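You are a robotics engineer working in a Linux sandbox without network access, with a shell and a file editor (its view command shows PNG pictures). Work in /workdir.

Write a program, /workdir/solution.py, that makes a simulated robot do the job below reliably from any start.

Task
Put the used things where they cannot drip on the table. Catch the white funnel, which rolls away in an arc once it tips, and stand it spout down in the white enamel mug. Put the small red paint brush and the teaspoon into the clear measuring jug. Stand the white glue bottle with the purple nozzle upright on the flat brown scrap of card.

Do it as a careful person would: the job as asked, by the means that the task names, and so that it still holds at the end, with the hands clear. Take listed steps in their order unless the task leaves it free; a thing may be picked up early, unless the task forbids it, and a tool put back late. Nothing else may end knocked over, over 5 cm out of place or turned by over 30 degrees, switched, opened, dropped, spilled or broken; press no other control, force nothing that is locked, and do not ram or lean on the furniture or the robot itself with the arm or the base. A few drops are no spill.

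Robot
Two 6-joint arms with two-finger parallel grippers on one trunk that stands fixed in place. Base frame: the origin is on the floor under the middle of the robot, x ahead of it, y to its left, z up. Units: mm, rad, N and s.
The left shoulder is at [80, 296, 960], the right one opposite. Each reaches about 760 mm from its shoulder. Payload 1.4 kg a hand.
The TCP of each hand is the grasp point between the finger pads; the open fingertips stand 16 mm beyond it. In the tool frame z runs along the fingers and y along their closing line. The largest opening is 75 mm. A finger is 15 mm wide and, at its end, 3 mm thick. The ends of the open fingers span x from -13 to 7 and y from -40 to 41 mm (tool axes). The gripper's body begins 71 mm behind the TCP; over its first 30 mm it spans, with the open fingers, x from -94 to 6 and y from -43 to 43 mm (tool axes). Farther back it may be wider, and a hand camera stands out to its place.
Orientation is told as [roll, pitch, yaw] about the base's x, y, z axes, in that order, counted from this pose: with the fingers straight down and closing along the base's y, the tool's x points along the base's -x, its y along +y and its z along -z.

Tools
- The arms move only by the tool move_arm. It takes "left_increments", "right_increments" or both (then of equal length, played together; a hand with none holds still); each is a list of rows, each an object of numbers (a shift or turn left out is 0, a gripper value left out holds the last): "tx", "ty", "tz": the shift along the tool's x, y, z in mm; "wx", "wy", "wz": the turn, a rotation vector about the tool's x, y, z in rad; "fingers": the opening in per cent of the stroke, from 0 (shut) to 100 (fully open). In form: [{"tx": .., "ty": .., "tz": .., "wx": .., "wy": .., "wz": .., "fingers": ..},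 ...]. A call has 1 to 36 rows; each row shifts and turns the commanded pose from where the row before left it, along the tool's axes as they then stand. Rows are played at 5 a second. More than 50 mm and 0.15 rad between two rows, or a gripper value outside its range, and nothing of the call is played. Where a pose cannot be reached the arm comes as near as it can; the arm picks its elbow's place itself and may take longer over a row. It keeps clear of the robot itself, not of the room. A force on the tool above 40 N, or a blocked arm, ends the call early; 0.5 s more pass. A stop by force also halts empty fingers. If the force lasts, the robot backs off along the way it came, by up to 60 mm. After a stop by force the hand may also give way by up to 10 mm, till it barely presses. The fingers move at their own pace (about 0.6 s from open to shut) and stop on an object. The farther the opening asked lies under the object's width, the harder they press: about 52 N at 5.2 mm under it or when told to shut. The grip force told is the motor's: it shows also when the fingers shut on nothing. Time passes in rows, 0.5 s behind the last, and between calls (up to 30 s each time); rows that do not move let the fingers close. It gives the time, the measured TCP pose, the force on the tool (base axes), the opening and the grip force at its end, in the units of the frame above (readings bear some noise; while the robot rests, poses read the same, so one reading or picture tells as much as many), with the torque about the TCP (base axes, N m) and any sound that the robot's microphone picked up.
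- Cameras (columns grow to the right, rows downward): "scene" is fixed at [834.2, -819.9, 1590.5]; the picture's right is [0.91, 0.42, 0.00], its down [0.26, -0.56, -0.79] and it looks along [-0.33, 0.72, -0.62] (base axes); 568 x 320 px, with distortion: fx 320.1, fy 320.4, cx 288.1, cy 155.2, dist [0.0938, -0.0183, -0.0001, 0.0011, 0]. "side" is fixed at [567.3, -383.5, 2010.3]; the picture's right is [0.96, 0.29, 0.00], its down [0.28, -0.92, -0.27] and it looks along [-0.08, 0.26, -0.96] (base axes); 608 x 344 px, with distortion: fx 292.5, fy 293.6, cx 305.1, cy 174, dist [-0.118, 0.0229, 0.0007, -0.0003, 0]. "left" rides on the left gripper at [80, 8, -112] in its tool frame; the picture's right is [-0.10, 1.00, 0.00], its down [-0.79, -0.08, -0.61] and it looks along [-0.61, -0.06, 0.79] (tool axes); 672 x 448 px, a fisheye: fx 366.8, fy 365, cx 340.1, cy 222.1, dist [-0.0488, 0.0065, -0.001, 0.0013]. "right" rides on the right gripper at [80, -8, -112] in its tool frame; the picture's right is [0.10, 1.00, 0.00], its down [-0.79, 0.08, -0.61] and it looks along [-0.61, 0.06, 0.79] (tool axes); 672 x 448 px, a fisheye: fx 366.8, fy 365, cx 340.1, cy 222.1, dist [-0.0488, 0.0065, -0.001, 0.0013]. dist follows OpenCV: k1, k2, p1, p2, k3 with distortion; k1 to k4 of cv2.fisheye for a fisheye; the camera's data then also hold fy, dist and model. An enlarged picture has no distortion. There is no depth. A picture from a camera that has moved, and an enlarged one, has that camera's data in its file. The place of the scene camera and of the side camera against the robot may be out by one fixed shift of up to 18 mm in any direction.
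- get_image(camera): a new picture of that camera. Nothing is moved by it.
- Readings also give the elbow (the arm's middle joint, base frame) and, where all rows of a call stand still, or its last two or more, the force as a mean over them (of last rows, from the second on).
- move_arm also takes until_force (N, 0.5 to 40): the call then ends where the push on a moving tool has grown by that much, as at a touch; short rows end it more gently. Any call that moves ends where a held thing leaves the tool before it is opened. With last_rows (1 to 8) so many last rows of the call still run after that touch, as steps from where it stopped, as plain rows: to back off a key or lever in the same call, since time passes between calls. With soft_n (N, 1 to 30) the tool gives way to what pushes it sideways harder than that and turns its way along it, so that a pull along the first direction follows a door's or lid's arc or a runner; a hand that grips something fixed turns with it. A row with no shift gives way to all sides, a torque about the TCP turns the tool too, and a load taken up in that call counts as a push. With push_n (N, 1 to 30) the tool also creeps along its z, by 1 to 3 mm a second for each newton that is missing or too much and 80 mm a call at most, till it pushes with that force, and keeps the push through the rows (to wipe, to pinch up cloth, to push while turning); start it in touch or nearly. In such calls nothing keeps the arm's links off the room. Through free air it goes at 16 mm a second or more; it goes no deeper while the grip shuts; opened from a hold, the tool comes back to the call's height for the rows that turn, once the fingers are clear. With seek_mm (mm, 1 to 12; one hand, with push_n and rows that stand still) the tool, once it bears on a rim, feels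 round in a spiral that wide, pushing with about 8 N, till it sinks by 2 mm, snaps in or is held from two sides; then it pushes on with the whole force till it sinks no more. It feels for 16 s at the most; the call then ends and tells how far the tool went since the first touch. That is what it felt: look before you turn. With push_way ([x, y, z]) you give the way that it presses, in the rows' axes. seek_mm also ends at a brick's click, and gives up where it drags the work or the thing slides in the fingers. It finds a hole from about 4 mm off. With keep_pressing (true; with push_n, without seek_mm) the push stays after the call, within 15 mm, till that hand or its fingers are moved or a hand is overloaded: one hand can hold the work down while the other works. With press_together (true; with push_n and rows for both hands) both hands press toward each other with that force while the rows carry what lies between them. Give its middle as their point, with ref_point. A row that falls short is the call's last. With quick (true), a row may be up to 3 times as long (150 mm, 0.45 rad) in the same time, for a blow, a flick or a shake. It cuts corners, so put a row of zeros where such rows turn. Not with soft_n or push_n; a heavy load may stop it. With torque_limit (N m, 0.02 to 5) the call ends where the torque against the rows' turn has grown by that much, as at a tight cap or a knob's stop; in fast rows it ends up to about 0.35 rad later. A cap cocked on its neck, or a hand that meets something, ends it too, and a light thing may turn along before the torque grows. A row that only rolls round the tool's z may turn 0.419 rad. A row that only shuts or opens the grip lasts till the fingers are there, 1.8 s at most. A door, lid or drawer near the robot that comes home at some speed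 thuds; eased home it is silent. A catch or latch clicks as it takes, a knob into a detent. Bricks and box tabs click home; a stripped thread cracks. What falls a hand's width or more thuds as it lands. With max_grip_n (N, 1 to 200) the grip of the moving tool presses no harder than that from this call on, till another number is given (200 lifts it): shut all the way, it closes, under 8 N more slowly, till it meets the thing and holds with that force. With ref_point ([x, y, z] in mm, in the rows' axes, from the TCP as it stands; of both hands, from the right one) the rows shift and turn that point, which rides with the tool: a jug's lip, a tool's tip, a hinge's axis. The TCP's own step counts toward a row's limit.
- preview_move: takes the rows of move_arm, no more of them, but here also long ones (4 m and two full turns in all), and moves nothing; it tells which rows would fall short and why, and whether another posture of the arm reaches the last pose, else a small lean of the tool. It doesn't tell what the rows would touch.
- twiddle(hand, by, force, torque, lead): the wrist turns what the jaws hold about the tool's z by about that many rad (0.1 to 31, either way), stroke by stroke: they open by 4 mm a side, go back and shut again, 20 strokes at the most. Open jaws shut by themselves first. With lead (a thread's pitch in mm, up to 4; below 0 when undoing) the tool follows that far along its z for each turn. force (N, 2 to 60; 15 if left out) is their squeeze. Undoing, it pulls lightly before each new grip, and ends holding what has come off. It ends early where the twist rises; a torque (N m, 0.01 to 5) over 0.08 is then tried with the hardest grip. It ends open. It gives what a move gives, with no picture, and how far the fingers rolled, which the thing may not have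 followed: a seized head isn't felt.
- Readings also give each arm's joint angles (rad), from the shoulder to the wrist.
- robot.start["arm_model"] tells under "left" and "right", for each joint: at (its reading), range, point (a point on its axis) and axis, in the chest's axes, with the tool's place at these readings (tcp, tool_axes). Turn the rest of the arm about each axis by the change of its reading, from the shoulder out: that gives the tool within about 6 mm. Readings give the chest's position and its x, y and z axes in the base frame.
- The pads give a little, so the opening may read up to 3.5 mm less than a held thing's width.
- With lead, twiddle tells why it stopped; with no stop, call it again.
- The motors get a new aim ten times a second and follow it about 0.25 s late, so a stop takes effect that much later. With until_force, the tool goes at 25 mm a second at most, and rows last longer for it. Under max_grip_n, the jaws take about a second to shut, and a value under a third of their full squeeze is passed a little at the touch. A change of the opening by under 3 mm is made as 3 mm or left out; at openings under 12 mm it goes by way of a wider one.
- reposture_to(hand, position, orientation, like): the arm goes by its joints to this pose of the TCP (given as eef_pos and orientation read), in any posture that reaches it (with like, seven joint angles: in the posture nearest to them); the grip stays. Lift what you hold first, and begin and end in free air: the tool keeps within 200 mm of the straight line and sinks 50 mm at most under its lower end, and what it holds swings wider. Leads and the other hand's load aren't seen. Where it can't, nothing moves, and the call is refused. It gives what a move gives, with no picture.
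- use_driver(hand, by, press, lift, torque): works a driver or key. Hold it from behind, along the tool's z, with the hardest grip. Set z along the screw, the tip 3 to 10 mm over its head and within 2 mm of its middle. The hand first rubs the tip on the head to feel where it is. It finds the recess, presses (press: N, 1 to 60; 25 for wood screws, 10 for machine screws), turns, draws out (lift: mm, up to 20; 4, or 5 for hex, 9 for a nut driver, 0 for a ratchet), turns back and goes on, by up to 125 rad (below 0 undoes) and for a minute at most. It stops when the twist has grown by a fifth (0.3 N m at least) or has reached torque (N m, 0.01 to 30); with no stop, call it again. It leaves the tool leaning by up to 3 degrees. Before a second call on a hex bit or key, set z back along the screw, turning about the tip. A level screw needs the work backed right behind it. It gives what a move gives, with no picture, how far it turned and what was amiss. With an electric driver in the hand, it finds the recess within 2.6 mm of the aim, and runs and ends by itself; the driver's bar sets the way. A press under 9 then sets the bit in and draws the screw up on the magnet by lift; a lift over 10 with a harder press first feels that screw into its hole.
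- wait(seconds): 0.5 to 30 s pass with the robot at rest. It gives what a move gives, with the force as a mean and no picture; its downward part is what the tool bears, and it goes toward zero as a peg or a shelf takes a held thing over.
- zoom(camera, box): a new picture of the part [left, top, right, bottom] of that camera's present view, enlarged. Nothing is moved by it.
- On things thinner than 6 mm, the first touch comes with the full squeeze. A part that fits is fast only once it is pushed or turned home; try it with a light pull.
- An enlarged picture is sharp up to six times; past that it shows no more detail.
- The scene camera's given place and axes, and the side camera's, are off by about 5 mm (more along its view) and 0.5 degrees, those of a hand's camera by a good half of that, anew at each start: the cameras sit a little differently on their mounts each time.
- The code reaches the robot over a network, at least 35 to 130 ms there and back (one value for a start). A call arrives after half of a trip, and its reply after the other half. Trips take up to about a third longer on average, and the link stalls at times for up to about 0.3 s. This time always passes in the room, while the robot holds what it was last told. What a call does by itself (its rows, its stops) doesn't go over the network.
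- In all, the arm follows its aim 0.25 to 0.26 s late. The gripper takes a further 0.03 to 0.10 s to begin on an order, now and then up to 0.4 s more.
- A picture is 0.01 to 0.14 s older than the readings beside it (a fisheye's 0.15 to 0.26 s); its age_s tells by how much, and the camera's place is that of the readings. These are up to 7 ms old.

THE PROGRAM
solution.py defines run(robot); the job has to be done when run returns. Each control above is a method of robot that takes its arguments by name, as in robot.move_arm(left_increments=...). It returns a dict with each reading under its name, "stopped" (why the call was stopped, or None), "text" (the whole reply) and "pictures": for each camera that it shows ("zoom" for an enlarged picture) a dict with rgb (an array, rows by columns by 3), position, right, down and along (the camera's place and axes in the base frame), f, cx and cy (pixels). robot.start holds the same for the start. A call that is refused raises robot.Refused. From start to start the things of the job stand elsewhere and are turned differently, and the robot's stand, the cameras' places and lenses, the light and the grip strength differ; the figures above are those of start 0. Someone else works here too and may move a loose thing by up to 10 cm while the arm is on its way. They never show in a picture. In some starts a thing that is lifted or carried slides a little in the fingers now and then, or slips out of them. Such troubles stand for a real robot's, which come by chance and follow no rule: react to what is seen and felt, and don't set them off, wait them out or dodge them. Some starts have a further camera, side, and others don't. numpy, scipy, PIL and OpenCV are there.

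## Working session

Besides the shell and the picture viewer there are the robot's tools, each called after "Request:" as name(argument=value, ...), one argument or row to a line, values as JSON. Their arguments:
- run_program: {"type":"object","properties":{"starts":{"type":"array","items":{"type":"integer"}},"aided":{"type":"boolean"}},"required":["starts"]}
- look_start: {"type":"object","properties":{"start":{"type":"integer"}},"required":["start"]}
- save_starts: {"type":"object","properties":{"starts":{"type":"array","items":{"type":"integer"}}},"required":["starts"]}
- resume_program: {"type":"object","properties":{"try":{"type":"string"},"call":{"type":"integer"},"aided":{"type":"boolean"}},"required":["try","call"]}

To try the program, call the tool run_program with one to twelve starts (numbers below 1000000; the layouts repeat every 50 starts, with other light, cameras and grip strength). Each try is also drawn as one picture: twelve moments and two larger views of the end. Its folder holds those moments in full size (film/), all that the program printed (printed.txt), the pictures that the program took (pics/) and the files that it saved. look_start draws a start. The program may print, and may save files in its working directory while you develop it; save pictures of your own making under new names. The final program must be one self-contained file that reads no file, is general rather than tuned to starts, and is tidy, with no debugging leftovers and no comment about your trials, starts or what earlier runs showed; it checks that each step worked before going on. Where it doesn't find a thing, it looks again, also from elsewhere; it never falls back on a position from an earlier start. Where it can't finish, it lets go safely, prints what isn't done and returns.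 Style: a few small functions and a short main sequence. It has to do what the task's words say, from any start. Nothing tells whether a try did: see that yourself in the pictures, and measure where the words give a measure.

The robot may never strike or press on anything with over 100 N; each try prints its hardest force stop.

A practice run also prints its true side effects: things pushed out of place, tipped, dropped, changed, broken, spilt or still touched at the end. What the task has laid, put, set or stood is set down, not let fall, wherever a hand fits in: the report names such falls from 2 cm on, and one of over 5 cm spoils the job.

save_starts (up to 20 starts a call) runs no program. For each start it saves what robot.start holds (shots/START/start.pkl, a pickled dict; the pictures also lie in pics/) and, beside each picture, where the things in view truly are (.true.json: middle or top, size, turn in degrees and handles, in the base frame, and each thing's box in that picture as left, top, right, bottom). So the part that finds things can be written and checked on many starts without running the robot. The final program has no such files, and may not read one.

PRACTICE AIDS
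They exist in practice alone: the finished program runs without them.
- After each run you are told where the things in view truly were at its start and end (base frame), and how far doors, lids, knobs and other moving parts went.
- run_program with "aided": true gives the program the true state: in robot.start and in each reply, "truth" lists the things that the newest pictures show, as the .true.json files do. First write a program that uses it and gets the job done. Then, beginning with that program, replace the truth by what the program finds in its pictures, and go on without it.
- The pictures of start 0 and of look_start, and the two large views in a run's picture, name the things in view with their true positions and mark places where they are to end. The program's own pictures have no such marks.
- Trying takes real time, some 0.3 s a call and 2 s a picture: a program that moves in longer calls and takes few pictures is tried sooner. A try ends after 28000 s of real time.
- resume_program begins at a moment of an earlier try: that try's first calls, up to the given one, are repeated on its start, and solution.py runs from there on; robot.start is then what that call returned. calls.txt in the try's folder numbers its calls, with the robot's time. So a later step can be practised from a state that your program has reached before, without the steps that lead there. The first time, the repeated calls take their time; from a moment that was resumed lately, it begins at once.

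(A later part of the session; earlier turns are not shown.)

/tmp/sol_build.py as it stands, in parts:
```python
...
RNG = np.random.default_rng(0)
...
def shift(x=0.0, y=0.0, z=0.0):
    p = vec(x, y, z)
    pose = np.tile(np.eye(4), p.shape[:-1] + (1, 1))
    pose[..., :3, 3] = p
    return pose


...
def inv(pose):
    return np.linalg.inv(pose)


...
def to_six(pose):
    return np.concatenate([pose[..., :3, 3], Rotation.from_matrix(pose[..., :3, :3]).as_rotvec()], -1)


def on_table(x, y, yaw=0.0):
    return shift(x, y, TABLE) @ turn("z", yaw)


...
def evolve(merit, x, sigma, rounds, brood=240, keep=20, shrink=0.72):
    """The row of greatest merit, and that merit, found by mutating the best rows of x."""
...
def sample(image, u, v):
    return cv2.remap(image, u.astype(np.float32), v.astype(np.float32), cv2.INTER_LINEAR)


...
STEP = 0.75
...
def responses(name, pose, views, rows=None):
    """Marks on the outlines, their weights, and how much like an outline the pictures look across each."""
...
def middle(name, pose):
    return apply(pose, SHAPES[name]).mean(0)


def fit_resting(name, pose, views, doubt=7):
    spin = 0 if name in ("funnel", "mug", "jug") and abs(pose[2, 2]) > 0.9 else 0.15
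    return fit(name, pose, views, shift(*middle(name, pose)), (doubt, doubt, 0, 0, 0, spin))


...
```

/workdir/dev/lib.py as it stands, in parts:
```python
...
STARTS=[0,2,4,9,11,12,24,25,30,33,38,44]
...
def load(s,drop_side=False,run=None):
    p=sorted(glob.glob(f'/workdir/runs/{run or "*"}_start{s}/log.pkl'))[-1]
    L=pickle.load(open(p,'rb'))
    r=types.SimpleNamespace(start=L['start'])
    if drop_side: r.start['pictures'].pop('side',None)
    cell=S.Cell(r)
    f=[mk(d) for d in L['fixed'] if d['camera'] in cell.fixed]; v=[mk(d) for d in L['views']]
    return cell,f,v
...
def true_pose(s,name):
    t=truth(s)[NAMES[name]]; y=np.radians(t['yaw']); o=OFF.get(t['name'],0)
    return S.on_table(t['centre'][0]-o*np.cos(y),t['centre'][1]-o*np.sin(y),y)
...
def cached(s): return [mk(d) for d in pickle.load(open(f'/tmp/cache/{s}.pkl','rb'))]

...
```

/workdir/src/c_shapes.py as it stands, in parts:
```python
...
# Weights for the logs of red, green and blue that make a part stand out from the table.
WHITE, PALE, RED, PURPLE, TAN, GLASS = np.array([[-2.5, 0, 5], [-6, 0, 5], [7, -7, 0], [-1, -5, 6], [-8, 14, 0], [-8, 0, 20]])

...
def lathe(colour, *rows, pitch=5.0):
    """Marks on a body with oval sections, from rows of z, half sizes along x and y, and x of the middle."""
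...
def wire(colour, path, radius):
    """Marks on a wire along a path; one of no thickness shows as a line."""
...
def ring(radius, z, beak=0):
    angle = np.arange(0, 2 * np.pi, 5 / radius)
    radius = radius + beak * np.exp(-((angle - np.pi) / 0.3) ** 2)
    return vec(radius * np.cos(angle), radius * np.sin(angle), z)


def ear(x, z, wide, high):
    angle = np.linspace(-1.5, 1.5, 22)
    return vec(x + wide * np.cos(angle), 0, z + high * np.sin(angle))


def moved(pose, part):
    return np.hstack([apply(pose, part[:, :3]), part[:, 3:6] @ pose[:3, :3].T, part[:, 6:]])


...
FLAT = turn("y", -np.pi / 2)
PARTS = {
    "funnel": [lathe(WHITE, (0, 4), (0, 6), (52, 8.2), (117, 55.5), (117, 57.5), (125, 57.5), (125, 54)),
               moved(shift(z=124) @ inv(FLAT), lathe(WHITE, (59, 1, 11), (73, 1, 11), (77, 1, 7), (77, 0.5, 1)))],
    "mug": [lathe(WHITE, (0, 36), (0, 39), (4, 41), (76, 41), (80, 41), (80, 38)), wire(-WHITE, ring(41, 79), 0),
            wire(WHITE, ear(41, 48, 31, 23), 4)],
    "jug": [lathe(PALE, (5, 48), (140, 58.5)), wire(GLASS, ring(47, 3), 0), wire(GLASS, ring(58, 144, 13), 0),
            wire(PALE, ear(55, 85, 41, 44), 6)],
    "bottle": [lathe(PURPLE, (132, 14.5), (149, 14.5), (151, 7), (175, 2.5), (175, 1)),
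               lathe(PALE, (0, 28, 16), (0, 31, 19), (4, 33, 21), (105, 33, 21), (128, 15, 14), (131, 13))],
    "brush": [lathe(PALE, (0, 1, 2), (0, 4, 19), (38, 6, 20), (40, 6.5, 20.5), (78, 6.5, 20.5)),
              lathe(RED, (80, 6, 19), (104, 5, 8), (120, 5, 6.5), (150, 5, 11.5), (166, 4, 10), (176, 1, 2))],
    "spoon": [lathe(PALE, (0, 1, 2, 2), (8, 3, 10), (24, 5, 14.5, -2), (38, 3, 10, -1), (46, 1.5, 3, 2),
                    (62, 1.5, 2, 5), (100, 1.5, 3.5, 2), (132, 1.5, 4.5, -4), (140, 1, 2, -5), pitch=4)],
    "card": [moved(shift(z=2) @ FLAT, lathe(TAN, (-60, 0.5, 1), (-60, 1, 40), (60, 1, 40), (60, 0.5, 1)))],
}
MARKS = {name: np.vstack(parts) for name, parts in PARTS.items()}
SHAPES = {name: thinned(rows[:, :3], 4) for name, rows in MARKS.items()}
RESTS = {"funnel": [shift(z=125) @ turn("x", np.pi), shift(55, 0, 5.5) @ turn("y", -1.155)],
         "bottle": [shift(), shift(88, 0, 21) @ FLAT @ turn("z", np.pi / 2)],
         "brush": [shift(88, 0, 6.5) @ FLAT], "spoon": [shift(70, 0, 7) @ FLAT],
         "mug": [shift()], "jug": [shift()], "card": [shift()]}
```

View /tmp/a.png

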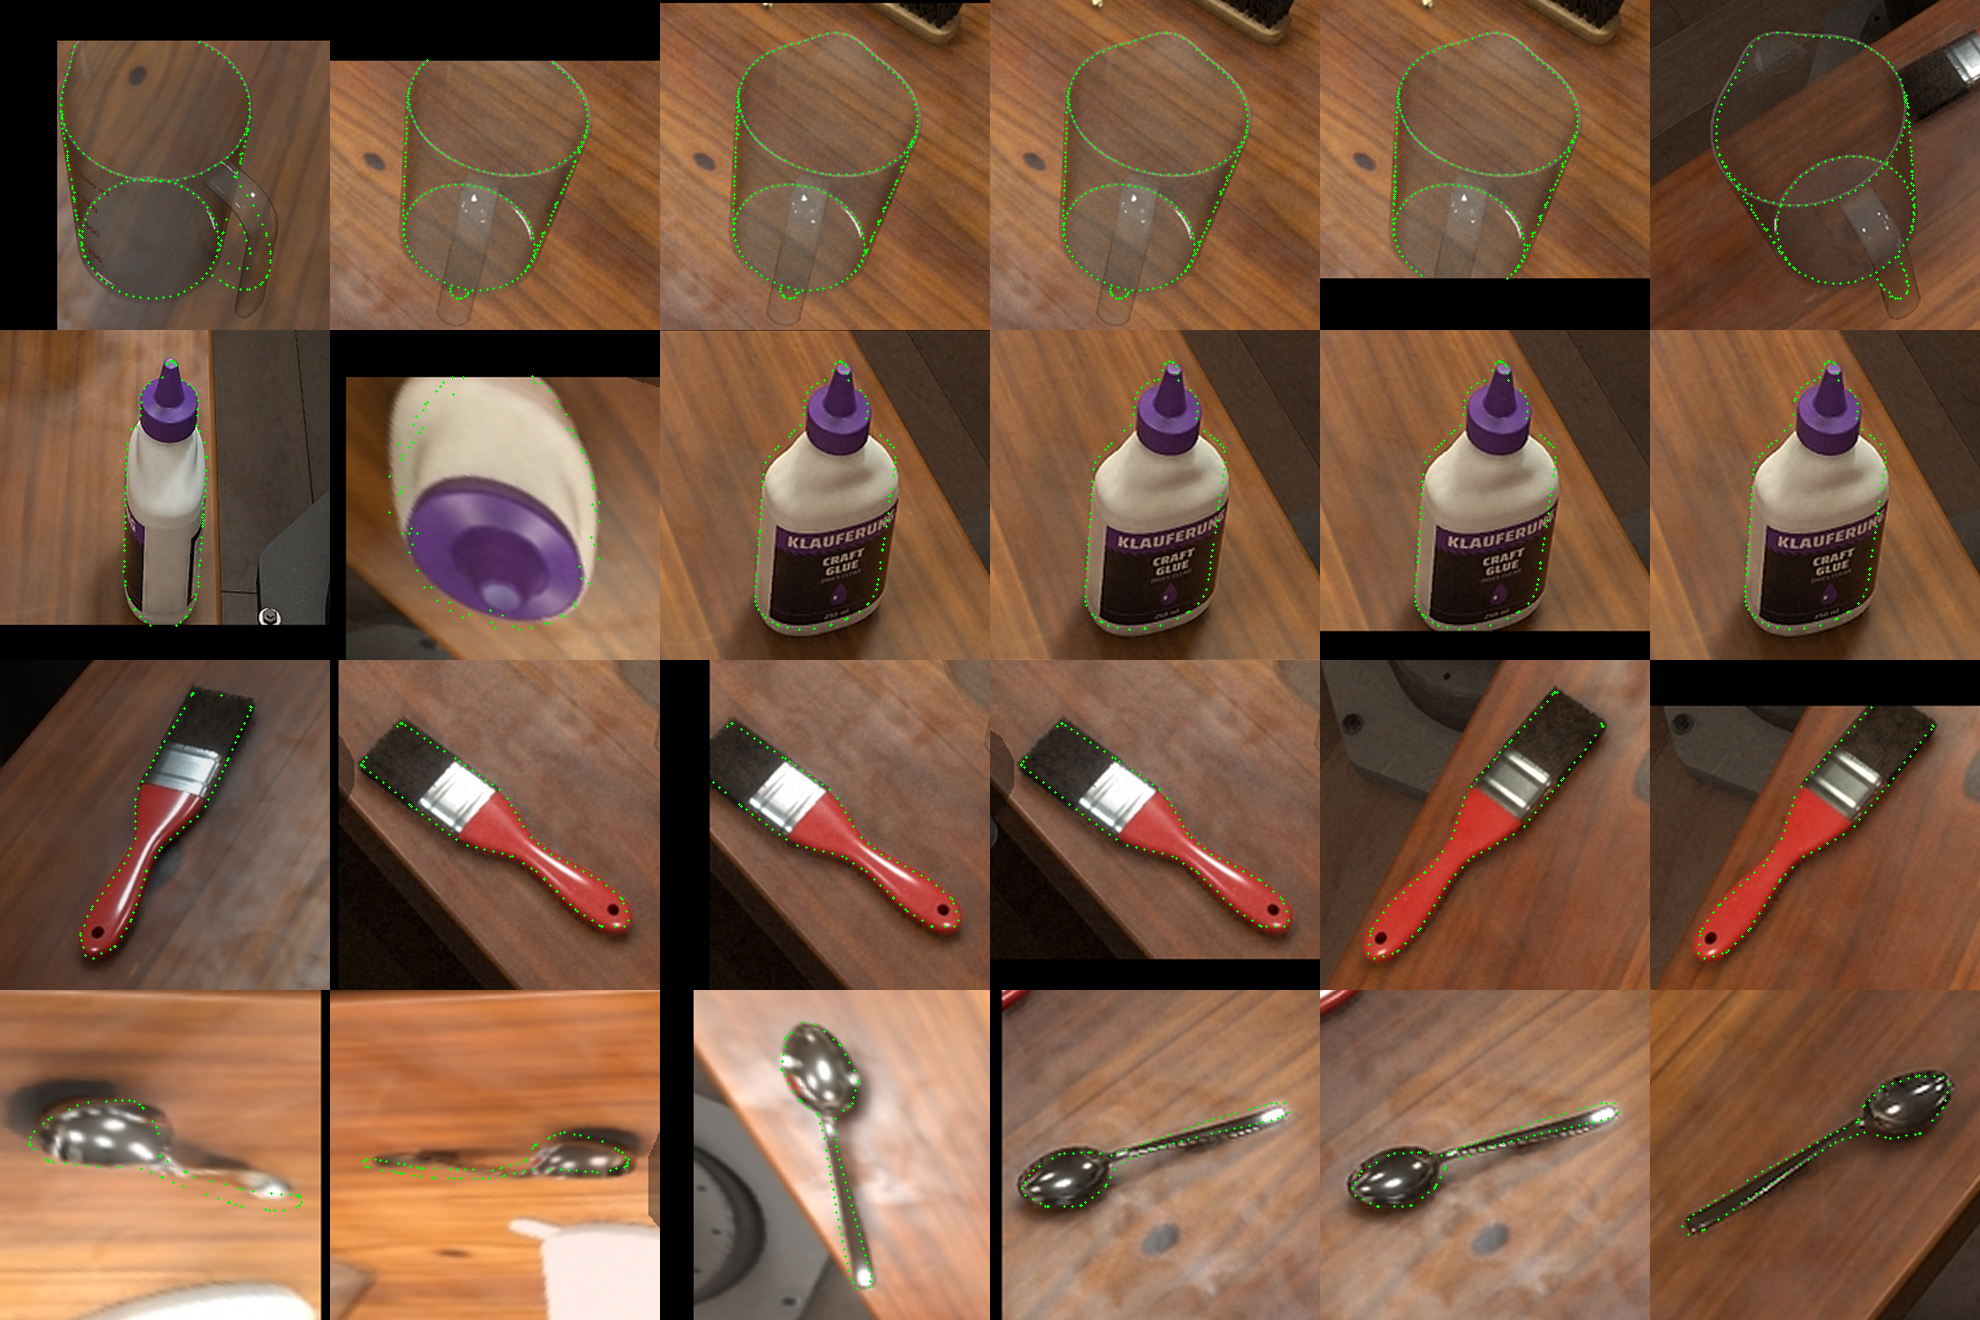

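```bash
cd /workdir && python - <<'EOF'
p='src/c_shapes.py'; s=open(p).read()
s=s.replace('''WHITE, PALE, RED, PURPLE, TAN, GLASS = np.array([[-2.5, 0, 5], [-6, 0, 5], [7, -7, 0], [-1, -5, 6], [-8, 14, 0], [-8, 0, 20]])''',
'''WHITE, PALE, STEEL, RED, PURPLE, TAN, SHADE, GLINT = np.array([
    [-4, 3.5, 2.5], [-7, 3, 4], [-12, 3, 5], [7, -9, 3], [1, -4, 4], [-8, 12, 0.5], [-15, 5, 0], [-17, 0, 22]])''')
a=s.index('PARTS = {'); b=s.index('MARKS =')
s=s[:a]+'''PARTS = {
    "funnel": [lathe(WHITE, (0, 4), (0, 6.5), (52, 8.8), (116, 56), (117, 57.5), (125, 57.5), (125, 54)),
               moved(shift(z=124) @ inv(FLAT), lathe(WHITE, (59, 1, 11), (73, 1, 11), (77, 1, 7), (77, 0.5, 1)))],
    "mug": [lathe(WHITE, (0, 36), (0, 39), (4, 41), (74, 41)), lathe(PALE, (76, 43), (79, 43), (80, 42), (80, 39)),
            wire(-WHITE, ring(41.5, 79), 0), wire(WHITE, ear(41, 48, 31, 23), 5)],
    "jug": [lathe(SHADE, (5, 47), (140, 57)), wire(GLINT, ring(47, 3), 0), wire(GLINT, ring(58, 144, 13), 0),
            moved(shift(), lathe(SHADE, (30, 4, 9, 97), (95, 4, 9, 96), (118, 5, 9, 88), (128, 12, 9, 70)))],
    "bottle": [lathe(PURPLE, (132, 14.5), (149, 14.5), (151, 7.5), (175, 3.5), (175, 1)),
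               lathe(PALE, (0, 28, 16), (0, 31, 19), (4, 34, 22), (100, 34, 22), (128, 15, 14), (131, 13))],
    "brush": [lathe(STEEL, (0, 1, 2), (0, 4, 19), (38, 6, 20), (40, 6.5, 20.5), (78, 6.5, 20.5)),
              lathe(RED, (80, 6, 19), (104, 5, 8), (120, 5, 8), (150, 5, 12), (166, 4, 11), (176, 1, 2))],
    "spoon": [lathe(STEEL, (0, 1, 2, 2), (8, 3, 10), (24, 5, 14.5, -2), (38, 3, 10, -1), (46, 1.5, 3, 2),
                    (62, 1.5, 2, 5), (100, 1.5, 3.5, 2), (132, 1.5, 4.5, -4), (140, 1, 2, -5), pitch=4)],
    "card": [moved(shift(z=2) @ FLAT, lathe(TAN, (-59, 0.5, 1), (-59, 1, 39), (59, 1, 39), (59, 0.5, 1)))],
}
'''+s[b:]
open(p,'w').write(s)
EOF
cat > dev/t_shape2.py <<'EOF'
from lib import *
R=pickle.load(open('/tmp/cache/fits.pkl','rb')); names=sys.argv[1].split(',')
acc={n:[] for n in names}
for s in STARTS:
    V=cached(s)
    for name in names:
        p=R[s][name]
        if name in ('spoon','brush'):
            # common frame from the other things, so that the height is not absorbed
            P=np.array([middle(n,true_pose(s,n)@RESTS[n][0])[:2]@[1,1j] for n in ('funnel','jug','card','bottle','mug')]); Q=np.array([middle(n,R[s][n])[:2]@[1,1j] for n in ('funnel','jug','card','bottle','mug')])
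            c=np.linalg.lstsq(np.c_[P,np.ones(5)],Q,rcond=None)[0]; T=true_pose(s,name); z=(T[0,3]+1j*T[1,3])*c[0]+c[1]
            t=on_table(z.real,z.imag,np.arctan2(T[1,0],T[0,0])+np.angle(c[0]))@RESTS[name][0]
        p=fit_resting(name,p,V,3)[0]
        if name in ('spoon','brush'): print(to_six(inv(t)@p)[1:4].round(2),end=' ')
        for k,part in enumerate(PARTS[name]):
            own,w,ans=responses(name,p,V,part); acc[name].append((np.full(len(w),k),moved(inv(p),own),w,ans))
print()
for name in names:
    K,L,W,A=[np.concatenate(c) for c in zip(*acc[name])]
    for k in range(len(PARTS[name])):
        m=(K==k)&(W>0); print(name,k)
        for z in np.unique(np.round(L[m,2]/10)):
            mm=m&(np.round(L[:,2]/10)==z)
            if W[mm].sum()<60: continue
            n=L[mm,3:6]; J=np.c_[n[:,0]**2,n[:,1]**2,n[:,0],n[:,2]]/STEP; tab=A[mm].astype(np.float32); w=W[mm]
            f=lambda x:sample(tab,x@J.T+28,np.broadcast_to(np.arange(len(J)),(len(x),len(J))))@w/w.sum()-0.001*(x**2).sum(1)
            x,sc=evolve(f,RNG.normal(size=(300,4))*2.5,1.0,8,80,8)
            print('  z%d a%+.1f b%+.1f x%+.1f z%+.1f %.2f>%.2f'%(z*10,*x,f(np.zeros((1,4)))[0],sc),end=';')
        print()
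EOF
cd dev && (python t_shape2.py spoon,brush > /tmp/o1 & python t_shape2.py bottle,mug,jug > /tmp/o2; wait; cat /tmp/o1 /tmp/o2)
```

```text
[-1.54  5.53 -0.02] [-0.12  2.48 -0.01] [-1.47 -0.13 -0.02] [-0.75  2.51 -0.01] [-0.26 -0.44 -0.  ] [-1.31  5.12 -0.01] [1.65 0.73 0.03] [ 0.02  3.63 -0.01] [ 1.14 -2.38  0.03] [-0.52  2.43  0.  ] [0.34 3.91 0.02] [ 0.22  3.87 -0.01] [-0.14  1.3  -0.  ] [-0.42  2.31  0.  ] [ 0.81 -0.18  0.01] [-1.04  2.72 -0.  ] [0.37 2.4  0.01] [ 0.99  2.01 -0.01] [1.25 1.6  0.01] [-0.    4.05 -0.01] [1.04 0.37 0.03] [-1.06  4.17 -0.01] [1.07 0.31 0.01] [-0.04  4.64  0.  ] 
spoon 0
  z0 a-0.9 b+1.0 x+0.4 z-0.3 0.47>0.48;  z10 a-0.1 b+0.8 x+1.7 z+0.8 0.50>0.54;  z20 a+2.9 b+0.2 x-0.9 z-1.0 0.52>0.54;  z30 a+2.1 b+0.5 x-0.1 z+0.6 0.52>0.55;  z40 a+2.8 b+0.4 x-0.3 z+0.9 0.47>0.51;  z50 a+0.3 b+0.6 x+2.0 z+0.6 0.41>0.47;  z60 a+0.8 b+0.7 x-0.0 z+0.0 0.49>0.51;  z70 a+1.3 b+0.0 x-0.5 z-0.2 0.50>0.51;  z80 a+0.6 b-0.2 x-1.3 z-0.0 0.49>0.51;  z90 a+2.4 b+0.3 x-4.1 z-0.2 0.47>0.51;  z100 a+2.6 b+0.4 x-5.3 z-0.7 0.44>0.54;  z110 a+0.7 b-0.1 x-2.9 z-1.0 0.45>0.57;  z120 a+0.3 b-0.0 x-2.4 z-0.9 0.49>0.54;  z130 a+0.4 b+0.1 x-1.4 z-0.4 0.47>0.48;  z140 a+0.0 b+0.2 x+0.1 z-0.6 0.44>0.44;
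brush 0
  z0 a+0.0 b+1.4 x-0.4 z-1.4 0.57>0.62;  z10 a+1.6 b+1.5 x-0.1 z+0.1 0.51>0.62;  z20 a+1.5 b+1.5 x-0.2 z-0.1 0.50>0.61;  z30 a+2.8 b+0.9 x-0.8 z-0.2 0.54>0.62;  z40 a+3.1 b+0.7 x-0.9 z-0.2 0.53>0.57;  z50 a-0.1 b-0.3 x+2.5 z+0.2 0.42>0.48;  z60 a-0.2 b-0.3 x+2.4 z-0.2 0.39>0.45;  z70 a+2.5 b+3.6 x-1.1 z+0.1 0.04>0.24;
brush 1
  z80 a+0.3 b-0.0 x+0.1 z+0.1 0.64>0.64;  z90 a+0.7 b+0.7 x+0.0 z+0.5 0.64>0.67;  z100 a-0.1 b+1.5 x+0.5 z+0.1 0.60>0.67;  z110 a+0.8 b+0.7 x-0.0 z-0.2 0.67>0.68;  z120 a+0.7 b+0.8 x+0.0 z-0.0 0.64>0.68;  z130 a+0.8 b+0.8 x+0.1 z-0.1 0.64>0.69;  z140 a+1.1 b+0.9 x+0.4 z-0.1 0.63>0.69;  z150 a+0.7 b+0.7 x+0.0 z-0.5 0.68>0.70;  z160 a+0.8 b+0.7 x-0.0 z+0.5 0.69>0.70;  z170 a+0.9 b-0.3 x-0.1 z+2.6 0.54>0.65;  z180 a+1.5 b+0.8 x-0.5 z+1.7 0.50>0.61;

bottle 0
  z130 a-0.7 b-0.3 x-0.1 z+1.0 0.55>0.55;  z140 a-0.0 b+0.0 x+0.0 z-0.1 0.58>0.58;  z150 a+0.2 b+0.1 x-0.1 z-0.1 0.61>0.61;  z160 a-0.2 b+0.8 x-0.1 z-0.1 0.57>0.57;  z170 a+0.3 b+0.6 x-0.3 z+0.1 0.57>0.57;
bottle 1
  z0 a-0.1 b+0.8 x-0.2 z+0.2 0.42>0.42;  z10 a+0.0 b+0.8 x-0.0 z-1.1 0.23>0.23;  z20 a+0.1 b-1.1 x+0.7 z+0.1 0.26>0.26;  z30 a+0.0 b-0.0 x+0.0 z-0.2 0.32>0.32;  z40 a+0.1 b-0.1 x+0.1 z+0.5 0.34>0.34;  z50 a-0.0 b+0.0 x+0.0 z+0.0 0.37>0.37;  z60 a+0.3 b+0.5 x+0.5 z+0.0 0.41>0.42;  z70 a+0.2 b+0.8 x+0.2 z+0.3 0.44>0.44;  z80 a+0.3 b+0.7 x+0.4 z+0.4 0.50>0.51;  z90 a-0.0 b+0.2 x-0.0 z-0.2 0.53>0.53;  z100 a-0.9 b+0.1 x+0.1 z-0.7 0.52>0.55;  z110 a-0.6 b+0.2 x-0.0 z-0.6 0.55>0.56;  z120 a-0.3 b+0.2 x+0.5 z-0.7 0.56>0.56;  z130 a-0.4 b+0.4 x+0.1 z-0.7 0.50>0.50;
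mug 0
  z0 a+0.0 b-0.0 x+0.0 z+0.1 0.48>0.48;  z10 a-0.1 b-0.0 x+0.0 z-0.3 0.41>0.41;  z20 a-0.1 b+0.0 x-0.0 z-0.2 0.47>0.47;  z30 a-0.9 b+0.1 x-0.3 z+0.1 0.46>0.46;  z40 a-0.0 b-0.0 x-0.0 z+0.3 0.48>0.48;  z50 a-0.1 b+0.0 x-0.1 z+0.0 0.48>0.48;  z60 a+0.8 b+0.8 x+0.0 z+0.4 0.49>0.52;  z70 a+0.6 b+1.7 x-0.9 z+0.1 0.44>0.51;
mug 1
  z80 a+1.3 b+1.4 x-0.0 z+1.1 0.52>0.64;
mug 2
  z80 a+4.3 b+4.2 x-0.5 z-0.3 -0.12>0.00;
mug 3
  z20 a-0.8 b+2.2 x-1.8 z+1.3 0.49>0.53;  z30 a-3.0 b+1.6 x-3.3 z+0.7 0.39>0.46;  z40 a-2.4 b+1.5 x-2.6 z+1.7 0.26>0.42;  z50 a-0.2 b+0.9 x-2.2 z+1.6 0.35>0.43;  z60 a-2.5 b+1.4 x-0.0 z+1.5 0.50>0.56;  z70 a-0.2 b+1.5 x+0.5 z+0.5 0.51>0.60;
jug 0
  z10 a+3.3 b+3.7 x-0.4 z-0.9 0.26>0.45;  z20 a+3.4 b+3.6 x-0.3 z-0.9 0.24>0.50;  z30 a+3.3 b+3.6 x-0.4 z-0.6 0.26>0.53;  z40 a+3.2 b+3.4 x-0.4 z-0.6 0.31>0.55;  z50 a+3.4 b+3.1 x-0.3 z-0.8 0.30>0.54;  z60 a+2.8 b+3.4 x-0.2 z-0.3 0.35>0.54;  z70 a+2.5 b+3.2 x-0.2 z-0.7 0.39>0.54;  z80 a+2.9 b+3.2 x-0.1 z-0.3 0.35>0.51;  z90 a+2.6 b+2.9 x-0.4 z-0.1 0.36>0.51;  z100 a+2.6 b+2.4 x-0.9 z+0.1 0.37>0.48;  z110 a+2.8 b+2.2 x-0.6 z-0.6 0.33>0.47;  z120 a+2.7 b+2.8 x-0.5 z-0.3 0.19>0.45;  z130 a+2.8 b+2.4 x-0.6 z-0.9 0.15>0.43;  z140 a+1.8 b+2.3 x-0.3 z-0.5 0.23>0.44;
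jug 1
  z0 a+0.0 b-0.1 x-0.2 z+1.0 0.19>0.21;
jug 2
  z140 a-0.0 b-0.0 x+0.0 z+0.2 0.41>0.41;
jug 3
  z30 a+1.4 b-1.1 x-3.7 z+0.4 0.08>0.24;  z40 a+1.9 b+2.2 x-3.4 z-0.0 0.14>0.34;  z50 a+2.3 b+2.6 x-3.2 z-0.1 0.13>0.39;  z60 a+2.2 b+3.0 x-2.5 z+0.5 0.07>0.39;  z70 a+2.1 b+3.0 x-1.9 z-0.4 0.10>0.38;  z80 a+2.1 b+3.5 x-1.5 z-0.1 0.09>0.38;  z90 a+2.2 b+3.3 x-0.8 z+0.4 0.09>0.35;  z100 a+3.5 b+3.5 x+0.5 z+0.4 0.03>0.25;  z110 a+3.7 b+2.8 x+4.3 z+2.7 0.16>0.29;  z120 a-2.2 b+3.5 x+1.0 z+3.0 0.04>0.10;
```

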